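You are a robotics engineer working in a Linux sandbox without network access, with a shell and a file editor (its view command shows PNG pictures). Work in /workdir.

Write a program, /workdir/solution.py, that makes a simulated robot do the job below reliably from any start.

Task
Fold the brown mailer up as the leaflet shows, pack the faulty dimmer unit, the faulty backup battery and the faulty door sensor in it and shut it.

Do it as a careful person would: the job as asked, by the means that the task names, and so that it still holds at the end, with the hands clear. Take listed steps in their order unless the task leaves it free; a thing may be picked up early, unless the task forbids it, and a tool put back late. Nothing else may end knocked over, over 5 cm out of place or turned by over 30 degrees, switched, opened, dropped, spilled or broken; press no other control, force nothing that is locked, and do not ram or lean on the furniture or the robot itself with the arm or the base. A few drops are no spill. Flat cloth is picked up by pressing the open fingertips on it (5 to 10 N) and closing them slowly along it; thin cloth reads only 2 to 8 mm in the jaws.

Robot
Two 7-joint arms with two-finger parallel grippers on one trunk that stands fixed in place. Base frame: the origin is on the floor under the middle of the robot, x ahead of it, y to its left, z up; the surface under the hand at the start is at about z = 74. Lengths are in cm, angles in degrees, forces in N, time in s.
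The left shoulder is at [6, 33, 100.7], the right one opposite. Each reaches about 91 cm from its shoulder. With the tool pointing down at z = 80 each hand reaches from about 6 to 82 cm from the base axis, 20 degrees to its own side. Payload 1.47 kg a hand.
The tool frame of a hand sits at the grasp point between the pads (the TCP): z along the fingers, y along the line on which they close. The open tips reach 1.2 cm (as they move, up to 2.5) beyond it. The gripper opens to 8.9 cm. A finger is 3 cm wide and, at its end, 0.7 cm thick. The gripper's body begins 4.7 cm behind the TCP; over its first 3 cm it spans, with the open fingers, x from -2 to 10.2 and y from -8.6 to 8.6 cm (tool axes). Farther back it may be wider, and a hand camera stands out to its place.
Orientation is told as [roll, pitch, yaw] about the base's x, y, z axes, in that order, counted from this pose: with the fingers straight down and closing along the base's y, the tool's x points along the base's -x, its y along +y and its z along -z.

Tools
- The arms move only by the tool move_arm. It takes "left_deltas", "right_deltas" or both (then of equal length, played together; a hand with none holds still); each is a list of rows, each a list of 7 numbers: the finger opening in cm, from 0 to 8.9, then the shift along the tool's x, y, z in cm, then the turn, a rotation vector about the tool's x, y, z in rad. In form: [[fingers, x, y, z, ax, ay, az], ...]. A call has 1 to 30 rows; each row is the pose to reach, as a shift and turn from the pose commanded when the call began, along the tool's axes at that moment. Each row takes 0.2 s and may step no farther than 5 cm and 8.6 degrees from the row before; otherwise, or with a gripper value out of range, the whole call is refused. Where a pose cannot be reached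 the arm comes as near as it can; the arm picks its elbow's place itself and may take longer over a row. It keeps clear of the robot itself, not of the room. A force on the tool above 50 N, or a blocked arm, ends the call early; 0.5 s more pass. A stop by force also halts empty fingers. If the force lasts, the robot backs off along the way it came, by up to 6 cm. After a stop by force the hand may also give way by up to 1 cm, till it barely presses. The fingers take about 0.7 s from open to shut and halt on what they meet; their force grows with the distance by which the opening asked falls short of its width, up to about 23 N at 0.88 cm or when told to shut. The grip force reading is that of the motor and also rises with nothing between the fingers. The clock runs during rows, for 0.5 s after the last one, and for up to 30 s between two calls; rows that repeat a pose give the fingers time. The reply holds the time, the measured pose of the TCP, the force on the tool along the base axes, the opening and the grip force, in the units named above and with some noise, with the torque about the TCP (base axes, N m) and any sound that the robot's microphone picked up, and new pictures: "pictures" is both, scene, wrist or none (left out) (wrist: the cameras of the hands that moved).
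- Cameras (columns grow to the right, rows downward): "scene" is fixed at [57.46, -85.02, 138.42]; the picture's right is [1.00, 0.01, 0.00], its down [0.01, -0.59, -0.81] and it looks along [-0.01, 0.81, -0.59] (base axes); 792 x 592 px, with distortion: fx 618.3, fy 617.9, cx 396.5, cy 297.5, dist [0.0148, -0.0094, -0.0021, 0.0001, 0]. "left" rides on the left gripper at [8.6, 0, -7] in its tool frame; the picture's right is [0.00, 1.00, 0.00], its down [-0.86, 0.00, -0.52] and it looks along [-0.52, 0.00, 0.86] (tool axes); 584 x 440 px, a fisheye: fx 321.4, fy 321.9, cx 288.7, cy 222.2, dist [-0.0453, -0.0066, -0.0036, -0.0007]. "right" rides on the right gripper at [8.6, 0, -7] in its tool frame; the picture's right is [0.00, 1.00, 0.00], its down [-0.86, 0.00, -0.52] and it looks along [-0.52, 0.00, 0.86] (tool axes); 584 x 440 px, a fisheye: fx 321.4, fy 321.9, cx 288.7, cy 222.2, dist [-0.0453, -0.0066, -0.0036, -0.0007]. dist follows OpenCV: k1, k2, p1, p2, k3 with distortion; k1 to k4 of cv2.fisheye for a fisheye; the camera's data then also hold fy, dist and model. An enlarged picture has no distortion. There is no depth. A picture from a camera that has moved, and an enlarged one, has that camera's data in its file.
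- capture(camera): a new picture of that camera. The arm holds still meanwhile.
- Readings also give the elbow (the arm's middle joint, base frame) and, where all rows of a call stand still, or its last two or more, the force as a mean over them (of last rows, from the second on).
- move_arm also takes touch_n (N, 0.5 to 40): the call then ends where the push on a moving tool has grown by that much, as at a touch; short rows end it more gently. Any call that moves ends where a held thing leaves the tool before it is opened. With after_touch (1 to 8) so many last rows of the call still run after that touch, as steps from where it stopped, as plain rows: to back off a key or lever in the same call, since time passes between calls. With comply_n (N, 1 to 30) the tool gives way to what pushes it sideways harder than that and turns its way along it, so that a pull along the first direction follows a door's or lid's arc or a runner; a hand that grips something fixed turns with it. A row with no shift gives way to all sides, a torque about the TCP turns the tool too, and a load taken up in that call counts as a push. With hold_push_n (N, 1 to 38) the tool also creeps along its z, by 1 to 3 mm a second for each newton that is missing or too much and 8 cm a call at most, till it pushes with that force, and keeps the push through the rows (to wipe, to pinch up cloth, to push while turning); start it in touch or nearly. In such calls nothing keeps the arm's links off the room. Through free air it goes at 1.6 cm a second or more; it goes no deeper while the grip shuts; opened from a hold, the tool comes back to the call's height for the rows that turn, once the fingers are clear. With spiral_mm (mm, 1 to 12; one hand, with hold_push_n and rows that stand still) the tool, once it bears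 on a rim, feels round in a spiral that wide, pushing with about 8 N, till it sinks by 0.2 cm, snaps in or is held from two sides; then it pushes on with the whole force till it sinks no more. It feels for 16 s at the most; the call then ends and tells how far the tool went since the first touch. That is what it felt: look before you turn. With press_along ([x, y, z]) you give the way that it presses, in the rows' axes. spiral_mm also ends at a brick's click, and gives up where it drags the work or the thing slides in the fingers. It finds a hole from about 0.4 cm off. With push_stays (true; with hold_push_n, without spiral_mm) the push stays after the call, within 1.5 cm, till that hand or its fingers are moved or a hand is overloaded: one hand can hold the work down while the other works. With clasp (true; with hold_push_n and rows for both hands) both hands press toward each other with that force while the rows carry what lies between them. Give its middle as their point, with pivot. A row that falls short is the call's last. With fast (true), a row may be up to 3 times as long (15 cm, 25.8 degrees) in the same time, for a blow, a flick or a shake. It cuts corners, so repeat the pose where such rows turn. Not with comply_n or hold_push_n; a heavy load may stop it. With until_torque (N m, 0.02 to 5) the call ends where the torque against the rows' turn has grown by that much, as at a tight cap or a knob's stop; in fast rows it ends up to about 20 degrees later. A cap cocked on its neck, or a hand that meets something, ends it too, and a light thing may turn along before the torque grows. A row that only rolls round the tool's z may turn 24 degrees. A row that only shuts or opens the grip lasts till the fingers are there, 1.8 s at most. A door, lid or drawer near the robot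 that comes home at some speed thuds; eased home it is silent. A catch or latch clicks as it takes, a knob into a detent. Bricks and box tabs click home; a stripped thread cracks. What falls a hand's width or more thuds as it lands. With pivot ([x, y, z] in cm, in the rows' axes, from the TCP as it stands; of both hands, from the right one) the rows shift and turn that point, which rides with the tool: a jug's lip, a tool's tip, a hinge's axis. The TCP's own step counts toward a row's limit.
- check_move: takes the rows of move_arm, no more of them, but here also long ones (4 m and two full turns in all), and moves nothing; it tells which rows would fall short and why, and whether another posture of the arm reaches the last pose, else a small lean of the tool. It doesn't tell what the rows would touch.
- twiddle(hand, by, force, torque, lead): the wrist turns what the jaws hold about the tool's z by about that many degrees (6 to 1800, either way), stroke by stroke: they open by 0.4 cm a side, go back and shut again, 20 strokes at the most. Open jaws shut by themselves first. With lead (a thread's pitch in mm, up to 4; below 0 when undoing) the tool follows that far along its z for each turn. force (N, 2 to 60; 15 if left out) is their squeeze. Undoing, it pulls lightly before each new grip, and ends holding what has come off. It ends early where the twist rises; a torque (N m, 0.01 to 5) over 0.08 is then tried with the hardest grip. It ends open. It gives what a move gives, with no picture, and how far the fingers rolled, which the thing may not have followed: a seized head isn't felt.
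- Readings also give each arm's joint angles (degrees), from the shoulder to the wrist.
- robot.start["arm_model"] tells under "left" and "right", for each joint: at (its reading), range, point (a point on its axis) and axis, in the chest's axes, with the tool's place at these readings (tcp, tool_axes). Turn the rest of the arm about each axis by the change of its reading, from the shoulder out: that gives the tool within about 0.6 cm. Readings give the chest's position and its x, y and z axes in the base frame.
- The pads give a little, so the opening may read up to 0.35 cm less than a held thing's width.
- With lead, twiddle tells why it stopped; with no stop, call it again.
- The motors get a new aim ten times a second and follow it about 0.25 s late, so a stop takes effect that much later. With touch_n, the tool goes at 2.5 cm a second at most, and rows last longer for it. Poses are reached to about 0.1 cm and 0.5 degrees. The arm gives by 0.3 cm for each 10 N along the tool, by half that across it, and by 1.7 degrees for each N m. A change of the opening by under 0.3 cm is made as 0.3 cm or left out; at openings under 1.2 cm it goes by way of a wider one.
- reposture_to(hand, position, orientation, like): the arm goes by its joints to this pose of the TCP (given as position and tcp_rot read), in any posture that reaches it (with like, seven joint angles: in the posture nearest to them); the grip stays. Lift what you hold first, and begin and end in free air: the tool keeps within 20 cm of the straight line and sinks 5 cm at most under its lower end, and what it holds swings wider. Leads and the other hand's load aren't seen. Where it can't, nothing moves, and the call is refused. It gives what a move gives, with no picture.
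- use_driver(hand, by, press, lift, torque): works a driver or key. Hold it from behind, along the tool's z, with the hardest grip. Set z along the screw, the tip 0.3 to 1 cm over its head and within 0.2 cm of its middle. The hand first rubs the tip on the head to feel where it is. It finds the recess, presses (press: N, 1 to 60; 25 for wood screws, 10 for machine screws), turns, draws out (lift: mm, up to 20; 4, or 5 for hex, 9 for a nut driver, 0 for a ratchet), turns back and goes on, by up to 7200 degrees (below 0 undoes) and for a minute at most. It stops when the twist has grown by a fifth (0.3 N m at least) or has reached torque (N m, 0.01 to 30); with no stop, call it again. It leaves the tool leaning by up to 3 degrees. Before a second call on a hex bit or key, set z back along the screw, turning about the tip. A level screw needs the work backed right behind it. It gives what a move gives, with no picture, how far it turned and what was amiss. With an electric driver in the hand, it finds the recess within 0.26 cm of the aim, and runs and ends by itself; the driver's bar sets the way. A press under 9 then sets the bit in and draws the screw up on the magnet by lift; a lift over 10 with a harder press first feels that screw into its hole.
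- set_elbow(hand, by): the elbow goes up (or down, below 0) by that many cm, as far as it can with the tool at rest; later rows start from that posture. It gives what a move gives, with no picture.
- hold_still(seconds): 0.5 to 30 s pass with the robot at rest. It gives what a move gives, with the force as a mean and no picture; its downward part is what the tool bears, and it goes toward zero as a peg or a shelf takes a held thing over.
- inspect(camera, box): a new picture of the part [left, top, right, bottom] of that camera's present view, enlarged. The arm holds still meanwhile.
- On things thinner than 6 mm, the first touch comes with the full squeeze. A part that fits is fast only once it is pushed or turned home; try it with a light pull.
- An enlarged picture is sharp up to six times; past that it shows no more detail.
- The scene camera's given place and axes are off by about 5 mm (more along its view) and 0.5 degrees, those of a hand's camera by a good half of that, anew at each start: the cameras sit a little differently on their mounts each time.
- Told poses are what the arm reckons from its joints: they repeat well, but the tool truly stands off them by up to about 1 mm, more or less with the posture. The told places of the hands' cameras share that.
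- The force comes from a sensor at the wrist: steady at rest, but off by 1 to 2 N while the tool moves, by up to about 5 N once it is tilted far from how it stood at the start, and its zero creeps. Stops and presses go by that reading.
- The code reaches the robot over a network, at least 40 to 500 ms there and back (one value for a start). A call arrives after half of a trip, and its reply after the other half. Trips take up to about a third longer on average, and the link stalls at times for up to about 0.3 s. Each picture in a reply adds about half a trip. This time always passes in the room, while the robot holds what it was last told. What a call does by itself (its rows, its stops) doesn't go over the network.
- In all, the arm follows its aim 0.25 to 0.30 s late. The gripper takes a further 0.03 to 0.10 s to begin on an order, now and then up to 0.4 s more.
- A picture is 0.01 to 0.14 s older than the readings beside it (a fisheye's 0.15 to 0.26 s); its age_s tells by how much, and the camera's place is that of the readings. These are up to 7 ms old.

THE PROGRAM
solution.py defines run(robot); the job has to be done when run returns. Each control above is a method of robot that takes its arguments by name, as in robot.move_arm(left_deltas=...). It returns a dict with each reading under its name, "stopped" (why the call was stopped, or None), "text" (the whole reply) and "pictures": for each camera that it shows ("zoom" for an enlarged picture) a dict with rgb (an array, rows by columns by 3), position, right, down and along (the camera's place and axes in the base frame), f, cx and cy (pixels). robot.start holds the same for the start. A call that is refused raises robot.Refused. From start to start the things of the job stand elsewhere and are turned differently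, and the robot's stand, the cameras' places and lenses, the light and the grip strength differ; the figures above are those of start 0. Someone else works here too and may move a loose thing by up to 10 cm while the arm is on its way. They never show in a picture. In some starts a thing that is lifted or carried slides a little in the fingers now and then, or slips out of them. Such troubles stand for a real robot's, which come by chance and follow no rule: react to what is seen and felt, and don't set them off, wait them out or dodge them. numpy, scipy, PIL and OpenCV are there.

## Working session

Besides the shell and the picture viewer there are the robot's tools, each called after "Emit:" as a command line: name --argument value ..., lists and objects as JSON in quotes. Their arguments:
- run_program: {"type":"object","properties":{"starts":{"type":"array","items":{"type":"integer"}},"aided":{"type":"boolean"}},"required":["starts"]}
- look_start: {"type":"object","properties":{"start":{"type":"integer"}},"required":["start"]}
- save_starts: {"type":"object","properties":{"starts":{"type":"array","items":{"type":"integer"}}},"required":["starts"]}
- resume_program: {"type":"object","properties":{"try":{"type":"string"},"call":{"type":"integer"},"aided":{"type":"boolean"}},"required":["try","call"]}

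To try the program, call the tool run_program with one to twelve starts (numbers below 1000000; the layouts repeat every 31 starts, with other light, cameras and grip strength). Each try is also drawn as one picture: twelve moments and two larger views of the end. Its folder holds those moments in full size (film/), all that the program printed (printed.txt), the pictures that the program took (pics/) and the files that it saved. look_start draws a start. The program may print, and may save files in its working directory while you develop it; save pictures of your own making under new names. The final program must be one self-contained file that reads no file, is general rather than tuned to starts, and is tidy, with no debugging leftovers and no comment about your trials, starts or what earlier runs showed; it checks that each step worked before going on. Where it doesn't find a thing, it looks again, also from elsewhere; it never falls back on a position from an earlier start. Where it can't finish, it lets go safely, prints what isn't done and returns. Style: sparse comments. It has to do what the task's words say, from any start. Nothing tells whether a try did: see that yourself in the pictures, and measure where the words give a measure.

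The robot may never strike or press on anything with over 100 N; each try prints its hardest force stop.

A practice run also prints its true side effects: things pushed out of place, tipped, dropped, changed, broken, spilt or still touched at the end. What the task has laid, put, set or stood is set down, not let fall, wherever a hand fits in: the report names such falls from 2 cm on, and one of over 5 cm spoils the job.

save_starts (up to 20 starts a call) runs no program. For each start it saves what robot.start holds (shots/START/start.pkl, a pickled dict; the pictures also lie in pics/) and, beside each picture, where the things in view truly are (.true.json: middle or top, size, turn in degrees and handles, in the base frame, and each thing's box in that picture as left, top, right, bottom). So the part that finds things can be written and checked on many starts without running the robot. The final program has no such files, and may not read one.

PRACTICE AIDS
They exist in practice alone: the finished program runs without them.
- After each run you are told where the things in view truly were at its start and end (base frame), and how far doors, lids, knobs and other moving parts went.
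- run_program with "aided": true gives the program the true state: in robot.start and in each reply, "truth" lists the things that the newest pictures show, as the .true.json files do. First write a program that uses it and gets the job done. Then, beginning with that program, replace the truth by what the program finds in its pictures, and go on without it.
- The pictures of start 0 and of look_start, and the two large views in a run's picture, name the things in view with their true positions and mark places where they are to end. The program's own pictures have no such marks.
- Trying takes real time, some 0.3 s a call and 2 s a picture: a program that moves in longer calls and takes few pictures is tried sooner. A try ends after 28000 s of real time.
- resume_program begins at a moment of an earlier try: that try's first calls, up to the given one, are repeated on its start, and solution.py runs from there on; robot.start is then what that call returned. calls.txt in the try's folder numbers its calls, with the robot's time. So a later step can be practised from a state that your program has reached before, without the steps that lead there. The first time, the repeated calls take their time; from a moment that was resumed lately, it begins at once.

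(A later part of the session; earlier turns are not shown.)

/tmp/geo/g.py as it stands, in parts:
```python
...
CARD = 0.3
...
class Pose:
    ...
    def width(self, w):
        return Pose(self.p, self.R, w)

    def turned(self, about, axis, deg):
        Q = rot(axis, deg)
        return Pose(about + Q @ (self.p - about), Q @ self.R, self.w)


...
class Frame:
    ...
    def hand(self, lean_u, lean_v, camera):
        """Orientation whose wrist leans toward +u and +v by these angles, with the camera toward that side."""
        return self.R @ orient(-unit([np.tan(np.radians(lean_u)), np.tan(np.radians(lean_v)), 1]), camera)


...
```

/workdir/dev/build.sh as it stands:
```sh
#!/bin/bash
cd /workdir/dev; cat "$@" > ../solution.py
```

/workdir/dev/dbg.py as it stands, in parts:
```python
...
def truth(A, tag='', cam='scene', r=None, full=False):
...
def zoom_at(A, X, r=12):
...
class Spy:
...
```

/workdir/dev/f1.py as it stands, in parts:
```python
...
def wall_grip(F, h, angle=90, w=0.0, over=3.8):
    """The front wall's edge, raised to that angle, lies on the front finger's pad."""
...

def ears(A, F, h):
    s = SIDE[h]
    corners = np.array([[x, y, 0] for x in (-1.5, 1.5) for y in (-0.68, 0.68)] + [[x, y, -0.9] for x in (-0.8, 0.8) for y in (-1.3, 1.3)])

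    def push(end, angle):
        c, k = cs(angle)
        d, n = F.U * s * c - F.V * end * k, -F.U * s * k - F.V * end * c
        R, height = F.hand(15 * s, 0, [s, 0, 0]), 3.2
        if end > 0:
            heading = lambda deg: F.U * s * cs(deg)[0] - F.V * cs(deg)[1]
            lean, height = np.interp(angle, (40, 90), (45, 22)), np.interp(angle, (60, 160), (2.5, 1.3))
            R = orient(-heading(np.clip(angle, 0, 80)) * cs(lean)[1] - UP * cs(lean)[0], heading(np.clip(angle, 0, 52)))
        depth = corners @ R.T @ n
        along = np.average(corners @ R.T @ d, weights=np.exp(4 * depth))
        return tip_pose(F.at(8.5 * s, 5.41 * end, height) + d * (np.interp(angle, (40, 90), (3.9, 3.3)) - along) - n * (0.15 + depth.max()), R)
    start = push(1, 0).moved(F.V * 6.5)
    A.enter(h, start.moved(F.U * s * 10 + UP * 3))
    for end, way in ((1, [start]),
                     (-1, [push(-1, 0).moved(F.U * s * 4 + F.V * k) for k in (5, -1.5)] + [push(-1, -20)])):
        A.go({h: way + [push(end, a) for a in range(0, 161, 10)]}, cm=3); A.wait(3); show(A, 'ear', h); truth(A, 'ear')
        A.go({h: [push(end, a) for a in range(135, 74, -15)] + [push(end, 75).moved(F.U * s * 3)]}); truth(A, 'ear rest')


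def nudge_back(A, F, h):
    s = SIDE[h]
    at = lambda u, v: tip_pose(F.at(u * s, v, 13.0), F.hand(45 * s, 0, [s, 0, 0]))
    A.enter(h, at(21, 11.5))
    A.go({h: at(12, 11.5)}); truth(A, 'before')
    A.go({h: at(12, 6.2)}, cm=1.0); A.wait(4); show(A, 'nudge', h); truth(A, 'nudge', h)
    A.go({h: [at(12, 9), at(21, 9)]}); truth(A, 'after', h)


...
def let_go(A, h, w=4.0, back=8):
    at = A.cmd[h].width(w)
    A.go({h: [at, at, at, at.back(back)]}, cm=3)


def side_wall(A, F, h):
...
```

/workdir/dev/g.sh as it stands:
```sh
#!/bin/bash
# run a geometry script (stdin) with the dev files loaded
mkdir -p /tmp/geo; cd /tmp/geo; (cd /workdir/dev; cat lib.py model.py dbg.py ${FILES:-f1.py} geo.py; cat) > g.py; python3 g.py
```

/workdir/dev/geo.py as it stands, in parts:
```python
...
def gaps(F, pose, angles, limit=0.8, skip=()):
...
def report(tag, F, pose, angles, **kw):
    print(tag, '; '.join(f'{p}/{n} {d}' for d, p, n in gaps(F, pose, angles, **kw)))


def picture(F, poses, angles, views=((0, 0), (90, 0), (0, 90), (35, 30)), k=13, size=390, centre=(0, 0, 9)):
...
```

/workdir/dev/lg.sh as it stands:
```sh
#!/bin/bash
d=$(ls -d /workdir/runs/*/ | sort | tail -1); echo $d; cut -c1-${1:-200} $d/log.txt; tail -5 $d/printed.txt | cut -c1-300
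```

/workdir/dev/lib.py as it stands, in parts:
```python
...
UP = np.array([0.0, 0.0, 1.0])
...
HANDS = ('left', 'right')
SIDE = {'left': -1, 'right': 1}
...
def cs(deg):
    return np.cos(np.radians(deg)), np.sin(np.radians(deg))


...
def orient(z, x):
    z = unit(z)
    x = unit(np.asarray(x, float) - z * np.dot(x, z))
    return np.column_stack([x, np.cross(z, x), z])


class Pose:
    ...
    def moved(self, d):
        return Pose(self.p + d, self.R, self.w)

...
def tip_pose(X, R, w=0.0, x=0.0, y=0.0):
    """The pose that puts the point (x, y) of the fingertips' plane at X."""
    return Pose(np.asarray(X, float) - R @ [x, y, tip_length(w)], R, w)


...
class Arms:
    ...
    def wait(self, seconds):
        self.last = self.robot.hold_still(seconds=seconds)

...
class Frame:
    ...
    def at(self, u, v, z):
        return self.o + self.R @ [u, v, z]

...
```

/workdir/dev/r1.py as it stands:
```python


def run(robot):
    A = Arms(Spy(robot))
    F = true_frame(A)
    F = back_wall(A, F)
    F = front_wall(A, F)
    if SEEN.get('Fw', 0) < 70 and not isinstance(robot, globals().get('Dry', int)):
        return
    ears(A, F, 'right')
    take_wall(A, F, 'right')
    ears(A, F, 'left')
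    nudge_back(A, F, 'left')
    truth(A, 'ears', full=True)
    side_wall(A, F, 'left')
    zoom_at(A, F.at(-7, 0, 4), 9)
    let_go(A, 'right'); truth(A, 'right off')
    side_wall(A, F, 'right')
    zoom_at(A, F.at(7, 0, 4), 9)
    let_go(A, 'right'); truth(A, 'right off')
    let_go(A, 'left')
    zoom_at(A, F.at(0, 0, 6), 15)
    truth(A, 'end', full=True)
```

```bash
cd /workdir; python3 - <<'E'
s=open('dev/f1.py').read()
a=s.index("def ears"); b=s.index("def nudge_back")
new='''def ears(A, F, h):
    s = SIDE[h]

    def finger(u, v, z, lean, toward, spin):
        heading = lambda deg: F.U * s * cs(deg)[0] - F.V * cs(deg)[1]
        return tip_pose(F.at(u * s, v, z), orient(-heading(toward) * cs(lean)[1] - UP * cs(lean)[0], heading(spin)))
    back = [finger(*k) for k in (
        (11.0, 13.0, 2.6, 45, 0, 0), (11.0, 9.5, 2.6, 45, 0, 0), (12.2, 7.6, 2.6, 45, 0, 0), (12.5, 6.0, 2.6, 45, 15, 20),
        (12.3, 4.5, 2.6, 40, 30, 45), (11.7, 3.4, 2.6, 32, 45, 65), (10.7, 2.6, 2.6, 26, 60, 78), (9.5, 2.0, 2.6, 23, 70, 78),
        (8.2, 1.8, 2.4, 23, 75, 78), (6.9, 2.0, 2.2, 23, 78, 78), (5.8, 2.6, 2.2, 23, 78, 78))]
    front = [finger(*k, 15, 0, 0) for k in (
        (16.8, 0, 3.2), (16.8, -8.6, 3.2), (12.2, -8.6, 3.2), (12.4, -6.0, 3.2), (12.2, -4.3, 3.2), (11.6, -3.2, 3.2),
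        (10.6, -2.5, 3.2), (9.4, -2.2, 3.4), (8.2, -2.2, 3.7), (6.9, -2.5, 4.0), (5.8, -3.2, 4.0))]
    A.enter(h, back[0].moved(F.U * s * 10 + UP * 3))
    for way in (back, front):
        A.go({h: way}, cm=3); A.wait(3); show(A, 'ear', h); truth(A, 'ear')
        A.go({h: way[:5:-1] + [way[6].moved(F.U * s * 3)]}); truth(A, 'ear rest')


'''
s=s[:a]+new+s[b:]
open('dev/f1.py','w').write(s)
E
cat >> dev/geo.py <<'E'


class Rec:
    """stands in for Arms and records the poses"""
    def __init__(self, **cmd):
        self.cmd, self.log = dict(cmd), []
    def go(self, paths, **k):
        for h, p in paths.items():
            for q in [p] if isinstance(p, Pose) else p:
                self.log.append((h, q)); self.cmd[h] = q
        return {'text': 'click', 'stopped': None}
    def enter(self, h, q): self.go({h: q})
    def press(self, h, q, n): self.go({h: q})
    def measured(self, h): return self.cmd[h]
    def force(self, h): return np.array([0, 0, 40.])
    def __getattr__(self, k): return lambda *a, **kw: None


show = truth = lambda *a, **k: None
true_frame = lambda A, F=None, *a: F
E
dev/g.sh <<'E'
F=Frame(52.3,3.9,-90)
A=Rec(); ears(A,F,'right')
for i,(h,p) in enumerate(A.log):
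    st={'front':90,'back':90}
    if i<=17: st['right back ear']=0; skip=[(k,'right back ear') for k in ('tip','fin')]
    else: st['right back ear']=86; skip=[(k,'right front ear') for k in ('tip','fin')]*(i>20)
    report(i,F,p,st,limit=1.0,skip=skip)
print('side')
A=Rec(left=wall_grip(F,'left')); side_wall(A,F,'right')
L=[p for h,p in A.log if h=='right']
st={'front':90,'back':90,**{f'{h} {e} ear':88 for h in HANDS for e in ('front','back')}}
for i,p in enumerate(L):
    report(i,F,p,st,limit=1.0,skip=[(k,'right '+n) for k in ('tip','fin') for n in ('inner','outer','top','front ear','back ear')])
E
dev/build.sh lib.py dbg.py f1.py r1.py; for d in 0 4.5 -6.5; do echo DX $d; DX=$d dev/dry.sh; done
```

```text
0 
1 
2 
3 
4 
5 
6 
7 
8 
9 
10 
11 
12 
13 
14 
15 
16 
17 
18 
19 
20 finA/right front ear 0.8
21 
22 
23 
24 
25 finA/right back ear 0.8; tipA/right back ear 1.0
26 finB/front 0.6; finA/right back ear 0.7; tipA/right back ear 0.9
27 finB/front 0.4
28 finB/front -0.1; tipB/front 0.4
29 finB/front -0.1; tipB/front 0.4
30 finB/front 0.4
31 finB/front 0.6; finA/right back ear 0.7; tipA/right back ear 0.9
32 finA/right back ear 0.8; tipA/right back ear 1.0
33 
34 
side
0 
1 tipA/table 0.1; tipB/table 0.5
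2 tipA/table 0.1; tipB/table 0.5
3 
4 
5 
6 
7 
8 
9 
10 
11 
12 
13 
14 
15 
16 
17 
18 
19 
20 
21 
22 
23 
24 
25 
26 
27 
28 
29 
30 
31 
32 
33 
34 
35 
36 linkA/right front ear 0.9
37 linkA/right front ear 0.8
38 linkA/right front ear 0.0; linkB/right front ear 0.9; linkA/right back ear 1.0
39 linkA/right front ear 0.0; linkB/right front ear 0.9; linkA/right back ear 1.0
40 linkA/right front ear 0.0; linkB/right front ear 0.9; linkA/right back ear 1.0
41 linkA/right front ear 0.0; linkB/right front ear 0.9; linkA/right back ear 1.0
42 linkB/right front ear 0.4; linkA/right front ear 0.5
43 linkB/right front ear 0.2; linkA/right front ear 0.6
44 linkB/right front ear 0.1; linkA/right front ear 0.8
45 linkB/right front ear -0.1; linkA/right front ear 0.9
46 linkB/right front ear -0.1; linkA/right front ear 0.9
47 linkB/right front ear 0.1; linkA/right front ear 0.8
48 linkB/right front ear 0.3; linkA/right front ear 0.5
49 linkA/right front ear 0.3; linkB/right front ear 0.6
50 linkA/right front ear 0.3; linkB/right front ear 0.6
51 linkA/right front ear 0.1; linkB/right front ear 0.7; linkA/right back ear 0.9
52 linkA/right front ear -0.0; linkA/right back ear 0.8; linkB/right front ear 0.9
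53 linkA/right front ear -0.1; linkA/right back ear 0.8
54 linkA/right front ear -0.1; linkA/right back ear 0.8
55 linkA/right front ear 0.3; linkB/right front ear 0.6; linkA/right back ear 0.9
56 linkA/right front ear 0.3; linkB/right front ear 0.6; linkA/right back ear 0.9
DX 0
DX 4.5
DX -6.5
```

```bash
cd /workdir; python3 - <<'E'
s=open('dev/f1.py').read()
s=s.replace("(8.2, -2.2, 3.7), (6.9, -2.5, 4.0), (5.8, -3.2, 4.0))]","(8.2, -2.1, 3.8), (6.9, -2.3, 4.3), (5.7, -2.9, 4.6))]")
open('dev/f1.py','w').write(s)
E
dev/build.sh lib.py dbg.py f1.py r1.py
```

```text
(no output)
```

Emit:
resume_program --try "027_start261" --call 0 --aided true

```text
refused: call: 1 to 150 in that try
```

```bash
cd /workdir; dev/lg.sh 140
```

```text
/workdir/runs/028_start261/
   T  box [52.3, 3.9, 74.1] -90 (Bw?) 
{'name': 'brown mailer', 'centre': [52.3, 3.9, 74.1], 'size': [17.6, 10.8, 0.3], 'yaw': -90.0, 'tilt': 0, 'foot_top_z': [74.0, 74.3]}
     # 22 move_arm right hand out of reach, approached as far as the arm can: row 2 (row 2: the arm is stretched; short by 1.3 cm
```

Emit:
run_program --starts '[261]' --aided true

```text
start 261: the program ran to its end; ended at 265 s after 150 calls; force stops 0; side effects: returns box right inner is still touched; returns box left side is still touched; returns box left inner is still touched; picture: runs/029_start261/film.png
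truly, at the start (base frame, cm): brown mailer middle [52.3, 3.9, 74.1], turned -90.0 degrees; faulty dimmer unit middle [59.7, 32.6, 74.9], turned -98.0 degrees; brown mailer inside top [52.7, 3.9, 74.3], turned -90.0 degrees; faulty backup battery middle [68.5, 33.3, 74.8], turned 136.0 degrees; faulty door sensor middle [63.1, -23.9, 74.8], turned -87.0 degrees; brown mailer left inner wall middle [52.4, 24.3, 74.1], turned to 0.0 degrees (shut 90.0, open 0.0); brown mailer left wall top middle [52.4, 20.4, 74.1], turned to 0.0 degrees (shut 90.0, open 0.0); brown mailer right front ear middle [43.3, -6.9, 74.1], turned to -0.0 degrees (shut 90.0, open 0.0); brown mailer right inner wall middle [52.2, -16.5, 74.1], turned to 0.0 degrees (shut 90.0, open 0.0); brown mailer right wall top middle [52.2, -12.6, 74.1], turned to 0.0 degrees (shut 90.0, open 0.0); brown mailer left outer wall middle [52.4, 16.4, 74.1], turned to -0.0 degrees (shut 90.0, open 0.0); brown mailer left back ear middle [61.3, 14.7, 74.1], turned to 0.0 degrees (shut 90.0, open 0.0); brown mailer right outer wall middle [52.2, -8.6, 74.1], turned to -0.0 degrees (shut 90.0, open 0.0); brown mailer left lid wing middle [70.3, 14.2, 74.1], turned to 0.0 degrees (shut 90.0, open 0.0); brown mailer left front ear middle [43.5, 14.8, 74.1], turned to -0.0 degrees (shut 90.0, open 0.0); brown mailer front wall middle [43.3, 3.9, 74.1], turned to -0.0 degrees (shut 90.0, open 0.0)
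truly, at the end (base frame, cm): brown mailer middle [50.5, 7.6, 77.8], turned -92.0 degrees; faulty dimmer unit middle [61.0, 32.6, 74.9], turned -85.0 degrees; brown mailer inside top [51.0, 7.6, 77.8], turned -92.0 degrees; faulty backup battery middle [68.5, 33.3, 74.8], turned 136.0 degrees; faulty door sensor middle [63.1, -23.9, 74.8], turned -87.0 degrees; brown mailer left inner wall middle [52.3, 12.6, 83.9], turned to 96.3 degrees (shut 90.0, open 0.0); brown mailer left wall top middle [53.2, 14.7, 86.7], turned to 44.3 degrees (shut 90.0, open 0.0); brown mailer left front ear middle [46.9, 14.8, 85.3], turned to 87.9 degrees (shut 90.0, open 0.0); brown mailer left outer wall middle [51.9, 15.6, 83.2], turned to 87.5 degrees (shut 90.0, open 0.0); brown mailer right inner wall middle [52.6, -4.9, 82.4], turned to 69.9 degrees (shut 90.0, open 0.0); brown mailer right front ear middle [46.4, -1.8, 81.5], turned to 89.8 degrees (shut 90.0, open 0.0); brown mailer left back ear middle [55.4, 15.3, 82.1], turned to 88.9 degrees (shut 90.0, open 0.0); brown mailer right wall top middle [51.9, -7.3, 79.7], turned to 33.8 degrees (shut 90.0, open 0.0); brown mailer right outer wall middle [51.0, -4.1, 77.6], turned to 44.5 degrees (shut 90.0, open 0.0); brown mailer right back ear middle [54.9, -1.6, 78.3], turned to 84.2 degrees (shut 90.0, open 0.0); brown mailer front wall middle [44.3, 6.7, 82.8], turned to 53.9 degrees (shut 90.0, open 0.0)
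truly, parts that move: brown mailer left inner wall turns from 90 (shut) to 0 (open) degrees: 0 at the start, 0 to 122.1 on the way, 96.3 at the end; brown mailer left wall top turns from 90 (shut) to 0 (open) degrees: 0 at the start, -1.2 to 68.7 on the way, 44.3 at the end; brown mailer right front ear turns from 90 (shut) to 0 (open) degrees: -0 at the start, -0 to 161.1 on the way, 89.8 at the end; brown mailer right inner wall turns from 90 (shut) to 0 (open) degrees: 0 at the start, 0 to 119.6 on the way, 69.9 at the end; brown mailer right wall top turns from 90 (shut) to 0 (open) degrees: 0 at the start, 0 to 62.6 on the way, 33.8 at the end; brown mailer left outer wall turns from 90 (shut) to 0 (open) degrees: -0 at the start, -0.1 to 90.5 on the way, 87.5 at the end; brown mailer left back ear turns from 90 (shut) to 0 (open) degrees: 0 at the start, -75.8 to 152.7 on the way, 88.9 at the end; brown mailer right outer wall turns from 90 (shut) to 0 (open) degrees: -0 at the start, -0.3 to 90.4 on the way, 44.5 at the end
```

```bash
cd /workdir; dev/lg.sh 140 | tail -n +12
```

```text
[35] fold t=61.2 | L e1.5 1d F-8,-0,30 w8.73 | R e1.5 1d F3,0,19 w0.00
   T fold box [51.4, 4.4, 74.1] -92 Bw=144 LBe=-14 Lwt=-1 RBe=-14
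[40] fold t=74.3 | R e1.4 1d F1,-0,20 w0.00
   T fold box [51.4, 4.4, 74.1] -92 Bw=162 LBe=-76 RBe=-76
     # 43 move_arm stopped in row 2 (left hand): the held thing left the tool; the commanded pose is now the measured one
   T rest box [51.4, 4.4, 74.2] -92 (Bw?) LBe=-42 RBe=-42
   T in box [51.6, 5.2, 74.1] -90 (Bw?) 
[53] base held t=95.4 | R e0.9 0d F-6,-3,18 w0.00
   T held box [51.7, 5.2, 74.1] -90 Bw=96
[58] swept t=107.6 | L F-3,-0,0 w4.00 | R e1.0 1d F-1,0,16 w0.00
   T swept box [52.4, 5.2, 74.1] -92 Fw=81 RlidW=1
[60] pinched t=109.6 | L e0.2 1d w0.52 | R e1.1 1d F2,0,16 w0.00
   T pinched box [52.0, 5.3, 74.1] -92 Bw=94 Fw=86
[62] free t=111.6 | L F-1,-1,3 w0.32
   T free box [51.7, 5.6, 74.2] -90 Bw=91 Fw=90
[68] ear t=126.9 | R w0.00
   T ear box [51.8, 5.6, 74.2] -89 Bw=85 RBe=148
   T ear rest box [51.8, 5.6, 74.2] -90 Bw=84 RBe=84
[73] ear t=137.9 | R w0.00
   T ear box [51.6, 5.5, 74.2] -90 Bw=85 RFe=161
   T ear rest box [51.7, 5.5, 74.2] -90 RFe=92
[80] both on wall t=149.2 | L w0.29 | R w0.32
[86] ear t=169.6 | L w0.00
   T ear box [51.9, 5.5, 74.2] -91 Bw=83 LBe=153
   T ear rest box [51.9, 5.5, 74.2] -90 LBe=88
[91] ear t=180.4 | L w0.00
   T ear box [51.8, 5.5, 74.2] -90 Bw=84 LFe=166
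   T ear rest box [51.9, 5.5, 74.2] -90 LFe=96
   T before box [51.9, 5.5, 74.2] -90 
[101] nudge t=195.8 | L w0.00
   T nudge box [51.8, 5.5, 74.2] -90 Bw=92 LlidW=3
   T after box [51.9, 5.5, 74.2] -90 LlidW=1
   T ears box [51.9, 5.5, 74.2] -90 Bw=92 Fw=89 LFe=96 RBe=84 RFe=92
   T up box [51.9, 5.9, 75.0] -90 tilt 6 (Bw?) Liw=12 LlidW=4 Low=80 Lwt=6 Row=6
   T 160 box [51.9, 5.7, 74.6] -90 tilt 3 Bw=77 LBe=90 LFe=93 Liw=96 Low=89 Lwt=62 Row=3
[121] inward t=226.0 | L e0.3 2d F0,8,2 w1.04 | R e0.3 1d F-2,-7,1 w0.29
   T inward box [51.9, 5.2, 74.4] -91 tilt 2 Bw=78 LFe=90 Liw=121 Low=90 Lwt=58 Row=2
   T right off box [51.7, 5.1, 74.4] -90 tilt 1 
   T up box [51.9, 5.1, 74.5] -90 (Bw?) Liw=120 Lwt=60 Riw=5 Row=86 Rwt=6
   T 160 box [51.8, 5.2, 74.3] -90 tilt 1 (Bw?) RBe=89 Riw=98 Row=89 Rwt=62
[142] inward t=258.8 | L e0.3 0d F0,3,0 w0.93 | R e0.2 1d F-1,-3,5 w1.16
   T inward box [51.8, 5.3, 74.2] -90 (Bw?) RFe=90 Riw=118 Row=90
   T right off box [51.8, 5.1, 74.4] -90 (Bw?) RBe=84 Riw=72 Row=54 Rwt=35
   T end box [50.5, 7.6, 77.8] -92 tilt 22 (Bw?) Fw=54 LBe=89 LFe=88 Liw=96 Low=88 Lwt=44 RBe=84 RFe=90 Riw=70 Row=44 Rwt=34
```

```bash
cd /workdir; sed -n 90,102p runs/029_start261/calls.txt | tr '\n' ';'
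sed -i "s/A.go({h: at(12, 6.2)}, cm=1.0); A.wait(4)/A.go({h: at(12, 7.15)}, cm=1.0); A.wait(2)/" dev/f1.py
cat > dev/r2.py <<'E'


def run(robot):
    A = Arms(Spy(robot))
    A.cmd['left'].w = A.cmd['right'].w = 0
    F = true_frame(A)
    nudge_back(A, F, 'left')
    truth(A, 'ears', full=True)
    side_wall(A, F, 'left')
    let_go(A, 'right'); truth(A, 'right off')
    side_wall(A, F, 'right')
    let_go(A, 'right'); truth(A, 'right off')
    let_go(A, 'left')
    zoom_at(A, F.at(0, 0, 6), 15)
    truth(A, 'end', full=True)
E
dev/build.sh lib.py dbg.py f1.py r2.py
```

```text
90 176.8 s move_arm;91 180.4 s hold_still;92 180.6 s capture;93 182.4 s move_arm;94 182.5 s capture;95 184.5 s move_arm;96 186.2 s reposture_to;97 187.9 s move_arm;98 189.3 s move_arm;99 189.3 s capture;100 191.2 s move_arm;101 195.8 s hold_still;102 195.8 s capture;
```

Emit:
resume_program --try "029_start261" --call 93 --aided true

```text
start 261: the program ran to its end; ended at 272 s after 56 calls; force stops 0; side effects: none; picture: runs/030_start261/film.png
truly, at the start (base frame, cm): brown mailer middle [52.3, 3.9, 74.1], turned -90.0 degrees; faulty dimmer unit middle [59.7, 32.6, 74.9], turned -98.0 degrees; brown mailer inside top [52.7, 3.9, 74.3], turned -90.0 degrees; faulty backup battery middle [68.5, 33.3, 74.8], turned 136.0 degrees; faulty door sensor middle [63.1, -23.9, 74.8], turned -87.0 degrees; brown mailer left inner wall middle [52.4, 24.3, 74.1], turned to 0.0 degrees (shut 90.0, open 0.0); brown mailer left wall top middle [52.4, 20.4, 74.1], turned to 0.0 degrees (shut 90.0, open 0.0); brown mailer right front ear middle [43.3, -6.9, 74.1], turned to -0.0 degrees (shut 90.0, open 0.0); brown mailer right inner wall middle [52.2, -16.5,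 74.1], turned to 0.0 degrees (shut 90.0, open 0.0); brown mailer right wall top middle [52.2, -12.6, 74.1], turned to 0.0 degrees (shut 90.0, open 0.0); brown mailer left outer wall middle [52.4, 16.4, 74.1], turned to -0.0 degrees (shut 90.0, open 0.0); brown mailer left back ear middle [61.3, 14.7, 74.1], turned to 0.0 degrees (shut 90.0, open 0.0); brown mailer right outer wall middle [52.2, -8.6, 74.1], turned to -0.0 degrees (shut 90.0, open 0.0); brown mailer left lid wing middle [70.3, 14.2, 74.1], turned to 0.0 degrees (shut 90.0, open 0.0); brown mailer left front ear middle [43.5, 14.8, 74.1], turned to -0.0 degrees (shut 90.0, open 0.0); brown mailer front wall middle [43.3, 3.9, 74.1], turned to -0.0 degrees (shut 90.0, open 0.0)
truly, at the end (base frame, cm): brown mailer middle [52.0, 5.4, 74.1], turned -90.0 degrees; faulty dimmer unit middle [61.1, 32.6, 74.9], turned -84.0 degrees; brown mailer inside top [52.4, 5.4, 74.3], turned -90.0 degrees; faulty backup battery middle [68.5, 33.3, 74.8], turned 136.0 degrees; faulty door sensor middle [63.1, -23.9, 74.8], turned -87.0 degrees; brown mailer left wall top middle [52.0, 13.9, 81.5], turned to 80.5 degrees (shut 90.0, open 0.0); brown mailer right wall top middle [52.0, -3.1, 81.5], turned to 80.4 degrees (shut 90.0, open 0.0); brown mailer right lid wing middle [57.4, -5.0, 86.6], turned to 0.5 degrees (shut 90.0, open 0.0); brown mailer left lid wing middle [57.4, 15.8, 86.6], turned to 0.2 degrees (shut 90.0, open 0.0); brown mailer left inner wall middle [52.0, 13.6, 78.0], turned to 98.9 degrees (shut 90.0, open 0.0); brown mailer right inner wall middle [52.0, -2.7, 78.0], turned to 99.0 degrees (shut 90.0, open 0.0); brown mailer left outer wall middle [52.0, 14.3, 77.8], turned to 89.7 degrees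 (shut 90.0, open 0.0); brown mailer left front ear middle [48.9, 13.9, 77.7], turned to 89.5 degrees (shut 90.0, open 0.0); brown mailer right outer wall middle [52.0, -3.4, 77.8], turned to 89.7 degrees (shut 90.0, open 0.0); brown mailer right front ear middle [49.0, -3.1, 77.7], turned to 89.5 degrees (shut 90.0, open 0.0); brown mailer left back ear middle [55.0, 13.9, 77.7], turned to 89.5 degrees (shut 90.0, open 0.0)
truly, parts that move: brown mailer left inner wall turns from 90 (shut) to 0 (open) degrees: 0 at the start, 0 to 110.5 on the way, 98.9 at the end; brown mailer left wall top turns from 90 (shut) to 0 (open) degrees: 0 at the start, -1.3 to 98.4 on the way, 80.5 at the end; brown mailer right front ear turns from 90 (shut) to 0 (open) degrees: -0 at the start, -0 to 159.8 on the way, 89.5 at the end; brown mailer right inner wall turns from 90 (shut) to 0 (open) degrees: 0 at the start, 0 to 110.5 on the way, 99 at the end; brown mailer right wall top turns from 90 (shut) to 0 (open) degrees: 0 at the start, 0 to 97.9 on the way, 80.4 at the end; brown mailer left outer wall turns from 90 (shut) to 0 (open) degrees: -0 at the start, -0.1 to 90.3 on the way, 89.7 at the end; brown mailer left back ear turns from 90 (shut) to 0 (open) degrees: 0 at the start, -75.8 to 153 on the way, 89.5 at the end; brown mailer right outer wall turns from 90 (shut) to 0 (open) degrees: -0 at the start, -0.3 to 90.3 on the way, 89.7 at the end
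```

```bash
cd /workdir; dev/lg.sh 140
```

```text
/workdir/runs/030_start261/
   T  box [51.9, 5.4, 74.2] -90 Bw=86 Fw=89 LBe=87 LFe=96 RBe=86 RFe=92
   T before box [51.9, 5.4, 74.2] -90 
[8] nudge t=197.5 | L w0.00
   T nudge box [51.9, 5.4, 74.2] -90 Bw=90
   T after box [51.9, 5.4, 74.2] -90 
   T ears box [51.9, 5.4, 74.2] -90 Bw=90 Fw=89 LFe=96 RBe=86 RFe=92
   T up box [51.9, 5.4, 74.2] -90 LBe=89 Liw=5 Low=87 Lwt=5
   T 160 box [51.8, 5.5, 74.2] -90 LFe=92 Liw=59 Low=90 Lwt=98
     # 27 move_arm heard: click, click
[28] inward t=228.9 | L e0.4 1d F-2,7,10 w1.25 | R F0,-3,0 w0.32
   T inward box [51.9, 5.3, 74.1] -90 LFe=90 Liw=100 Lwt=80
   T right off box [51.9, 5.3, 74.1] -90 
   T up box [51.9, 5.3, 74.2] -90 (Bw?) Riw=5 Row=87 Rwt=6
   T 160 box [51.9, 5.3, 74.1] -90 (Bw?) RBe=89 RFe=89 Riw=58 Row=89 Rwt=98
     # 47 move_arm heard: click, click
[48] inward t=264.2 | L e0.4 0d F-0,3,8 w0.96 | R e0.5 1d F-2,-8,8 w1.25
   T inward box [52.0, 5.4, 74.1] -90 Riw=100 Row=90 Rwt=80
   T right off box [52.0, 5.4, 74.1] -90 (Bw?) Riw=99
   T end box [52.0, 5.4, 74.1] -90 (Bw?) LBe=90 LFe=90 Liw=99 Low=90 Lwt=80 RFe=90 Riw=99 Row=90 Rwt=80
```

```bash
cd /workdir; sed -i "s/at(12, 7.15)/at(12, 7.55)/" dev/f1.py; dev/g.sh <<'E'
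F=Frame(52.3,3.9,-90)
BOX={'front':90,'back':90,**{f'{h} {e}':a for h in HANDS for e,a in (('front ear',90),('back ear',90),('outer',90),('top',80),('inner',99))}}
def floor(u0,v0,tilt,lean,W,w,lift=0.45):
    R=F.hand(0,-lean,[0,-1,0]); p=tip_pose(F.at(u0,v0,CARD+lift),R,W).width(w)
    return p.turned(F.at(u0-np.sign(u0)*W/2,0,CARD),F.V,-np.sign(u0)*tilt)
for u0,t in ((0,0),(2.5,8),(3.3,12),(3.6,15),(4,20),(4.5,25)):
    report(f'floor {u0} {t}:',F,floor(u0,0.3,t,9,4.6,5.4),BOX,limit=1.5,skip=[('tip','base'),('tip','table')])
def top(v0,z,tilt,W,w,lift=0.45):
    R=F.hand(0,0,[-1,0,0]); p=tip_pose(F.at(0,v0,z+lift),R,W).width(w)
    return p.turned(F.at(0,v0-W/2,z),F.U,tilt)
for z,lift in ((2.0,0.45),(2.0,0.8),(3.6,0.45)):
  for v0,t in ((-0.5,8),(0,10),(0.5,13),(1,16),(1.5,20),(2,24)):
    report(f'top {z} {lift} {v0} {t}:',F,top(v0,z,t,4,4.8,lift),BOX,limit=1.5)
E
```

```text
floor 0 0: black/lid 1.0; linkA/right inner 1.2; linkA/right top 1.2; linkB/left inner 1.2; linkB/left top 1.2
floor 2.5 8: finA/right inner 0.5; finA/right top 0.5; linkA/right inner 0.5; linkA/right top 0.5; black/lid 1.0; linkA/right outer 1.1; finA/right front ear 1.2; finA/right outer 1.2; linkA/right front ear 1.3; finA/right back ear 1.4; tipA/right inner 1.4
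floor 3.3 12: finA/right inner 0.3; finA/right top 0.3; linkA/right inner 0.6; linkA/right top 0.6; finA/right front ear 0.9; tipA/right inner 0.9; black/lid 1.0; finA/right outer 1.0; finA/right back ear 1.1; linkA/right outer 1.1; tipA/right front ear 1.3; tipA/right back ear 1.4; linkA/right front ear 1.5
floor 3.6 15: finA/right inner 0.5; finA/right top 0.5; tipA/right inner 0.8; linkA/right inner 0.9; linkA/right top 0.9; black/lid 1.0; finA/right front ear 1.0; finA/right back ear 1.1; finA/right outer 1.1; tipA/right front ear 1.2; tipA/right back ear 1.3; linkA/right outer 1.4
floor 4 20: finA/right inner 0.7; finA/right top 0.7; tipA/right inner 0.8; black/lid 1.0; finA/right front ear 1.1; finA/right back ear 1.2; tipA/right back ear 1.2; tipA/right front ear 1.2; finA/right outer 1.4; linkA/right inner 1.5; linkA/right top 1.5; tipA/right outer 1.5
floor 4.5 25: tipA/right inner 0.6; finA/right inner 0.7; finA/right top 0.9; black/lid 1.0; tipA/right front ear 1.0; finA/right front ear 1.1; tipA/right back ear 1.1; finA/right back ear 1.2; finB/base 1.3; linkB/left inner 1.3; linkB/left top 1.3; tipA/right outer 1.3; finA/right outer 1.4
top 2.0 0.45 -0.5 8: finA/front -0.1; linkB/lid -0.1; linkA/front -0.0; tipA/front 0.3; finB/lid 1.0
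top 2.0 0.45 0 10: finA/front -0.1; linkA/front -0.1; linkB/lid -0.1; tipA/front 0.7; finB/lid 0.8; finB/back 1.3
top 2.0 0.45 0.5 13: finA/front -0.1; linkA/front -0.1; linkB/lid -0.1; finB/lid 0.7; finB/back 1.1; tipA/front 1.1; body/front 1.3; tipB/back 1.4
top 2.0 0.45 1 16: finA/front -0.1; linkB/lid -0.1; linkA/front 0.0; finB/lid 0.7; finB/back 0.9; body/front 1.1; tipB/back 1.1
top 2.0 0.45 1.5 20: finA/front -0.1; linkA/front -0.1; linkB/lid 0.1; body/front 0.7; finB/back 0.8; finB/lid 0.8; tipB/back 0.9; tipB/lid 1.3
top 2.0 0.45 2 24: finA/front -0.1; linkA/front -0.1; body/front 0.4; linkB/lid 0.5; tipB/back 0.6; finB/back 0.7; finB/lid 0.7; tipB/lid 0.9
top 2.0 0.8 -0.5 8: finA/front -0.1; linkB/lid -0.1; linkA/front 0.2; tipA/front 0.3; finB/lid 1.1
top 2.0 0.8 0 10: finA/front -0.1; linkB/lid -0.1; linkA/front 0.2; tipA/front 0.7; finB/lid 0.9; finB/back 1.4
top 2.0 0.8 0.5 13: finA/front -0.1; linkB/lid -0.1; linkA/front 0.1; finB/lid 0.8; tipA/front 1.0; finB/back 1.2; tipB/back 1.4
top 2.0 0.8 1 16: finA/front -0.1; linkA/front -0.1; linkB/lid -0.1; finB/lid 0.8; finB/back 1.1; tipB/back 1.2; body/front 1.4; tipA/front 1.4
top 2.0 0.8 1.5 20: finA/front -0.1; linkA/front 0.0; linkB/lid 0.2; finB/lid 0.9; finB/back 1.0; tipB/back 1.0; body/front 1.1; tipB/lid 1.2
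top 2.0 0.8 2 24: finA/front -0.1; linkA/front -0.1; linkB/lid 0.6; body/front 0.7; finB/back 0.8; tipB/back 0.8; finB/lid 0.9; tipB/lid 0.9
top 3.6 0.45 -0.5 8: finA/front -0.1; linkB/lid -0.1; tipA/front 0.3; finB/lid 1.0; linkA/front 1.4
top 3.6 0.45 0 10: finA/front -0.1; linkB/lid -0.1; tipA/front 0.7; finB/lid 0.8; linkA/front 1.4
top 3.6 0.45 0.5 13: linkB/lid -0.1; finA/front -0.0; finB/lid 0.7; tipA/front 1.1; finB/back 1.3; linkA/front 1.3; tipB/back 1.4; tipB/lid 1.4
top 3.6 0.45 1 16: linkB/lid -0.1; finA/front 0.0; finB/lid 0.7; finB/back 1.1; tipB/back 1.1; tipB/lid 1.1; linkA/front 1.2
top 3.6 0.45 1.5 20: finA/front 0.0; linkB/lid 0.1; finB/lid 0.8; linkA/front 0.9; tipB/back 0.9; tipB/lid 0.9; finB/back 1.1
top 3.6 0.45 2 24: finA/front -0.1; linkB/lid 0.5; linkA/front 0.6; tipB/back 0.6; finB/lid 0.7; tipB/lid 0.7; finB/back 1.2
```

```bash
cd /workdir; dev/g.sh <<'E'
F=Frame(52.3,3.9,-90)
BOX={'front':90,'back':90,**{f'{h} {e}':a for h in HANDS for e,a in (('front ear',90),('back ear',90),('outer',90),('top',80),('inner',99))}}
def top(psi,z,off,lean,tilt,v0=0.5,W=4,w=4.7,lift=0.6):
    d=np.array([-cs(psi)[0],-cs(psi)[1],0]); D=F.R@d
    R=orient(-UP*cs(lean)[0]-D*cs(lean)[1],D)
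    c=F.at(0,v0,z); p=tip_pose(c+D*off+UP*lift,R,W).width(w)
    side=np.cross(UP,D); side*=-np.sign(side@F.V)
    return p.turned(c+side*W/2,np.cross(UP,side),tilt)
import itertools
for z in (0.3,2.0,3.6):
  for psi in (30,35,40,45):
    best=[]
    for off,lean,tilt in itertools.product((-1,0,1),(0,6,12,18),(0,5,10)):
        g=gaps(F,top(psi,z,off,lean,tilt),BOX,limit=1.5,skip=[('tip','base'),('tip','table'),('fin','base')])
        best.append((g[0][0],sum(x[0] for x in g[:3]),off,lean,tilt,g[:3]))
    print(z,psi,sorted(best)[-1][2:])
E
```

```text
0.3 30 (-1, 0, 10, [(-0.1, 'linkA', 'front'), (-0.1, 'linkB', 'lid'), (-0.0, 'finA', 'front')])
0.3 35 (1, 0, 10, [(-0.1, 'finA', 'front'), (-0.1, 'linkA', 'front'), (-0.0, 'body', 'front')])
0.3 40 (1, 6, 5, [(-0.1, 'finA', 'front'), (-0.1, 'linkA', 'front'), (0.1, 'body', 'front')])
0.3 45 (0, 6, 5, [(-0.1, 'linkA', 'front'), (-0.0, 'linkB', 'lid'), (0.2, 'body', 'front')])
2.0 30 (1, 12, 10, [(-0.1, 'finA', 'front'), (-0.1, 'linkA', 'front'), (0.7, 'tipA', 'front')])
2.0 35 (0, 18, 10, [(-0.1, 'finA', 'front'), (-0.1, 'linkA', 'front'), (0.9, 'body', 'front')])
2.0 40 (0, 18, 0, [(0.1, 'finA', 'front'), (0.1, 'linkB', 'lid'), (0.3, 'linkA', 'front')])
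2.0 45 (0, 18, 0, [(0.3, 'finA', 'front'), (0.3, 'linkA', 'front'), (0.7, 'linkB', 'lid')])
3.6 30 (-1, 18, 10, [(0.2, 'finA', 'front'), (0.2, 'linkB', 'lid'), (1.0, 'finB', 'lid')])
3.6 35 (-1, 18, 10, [(0.4, 'finA', 'front'), (0.5, 'linkB', 'lid'), (1.1, 'finB', 'lid')])
3.6 40 (-1, 18, 10, [(0.5, 'finA', 'front'), (0.8, 'linkB', 'lid'), (1.1, 'tipB', 'back')])
3.6 45 (0, 18, 0, [(0.7, 'linkB', 'lid'), (0.9, 'finA', 'front'), (1.4, 'body', 'lid')])
```

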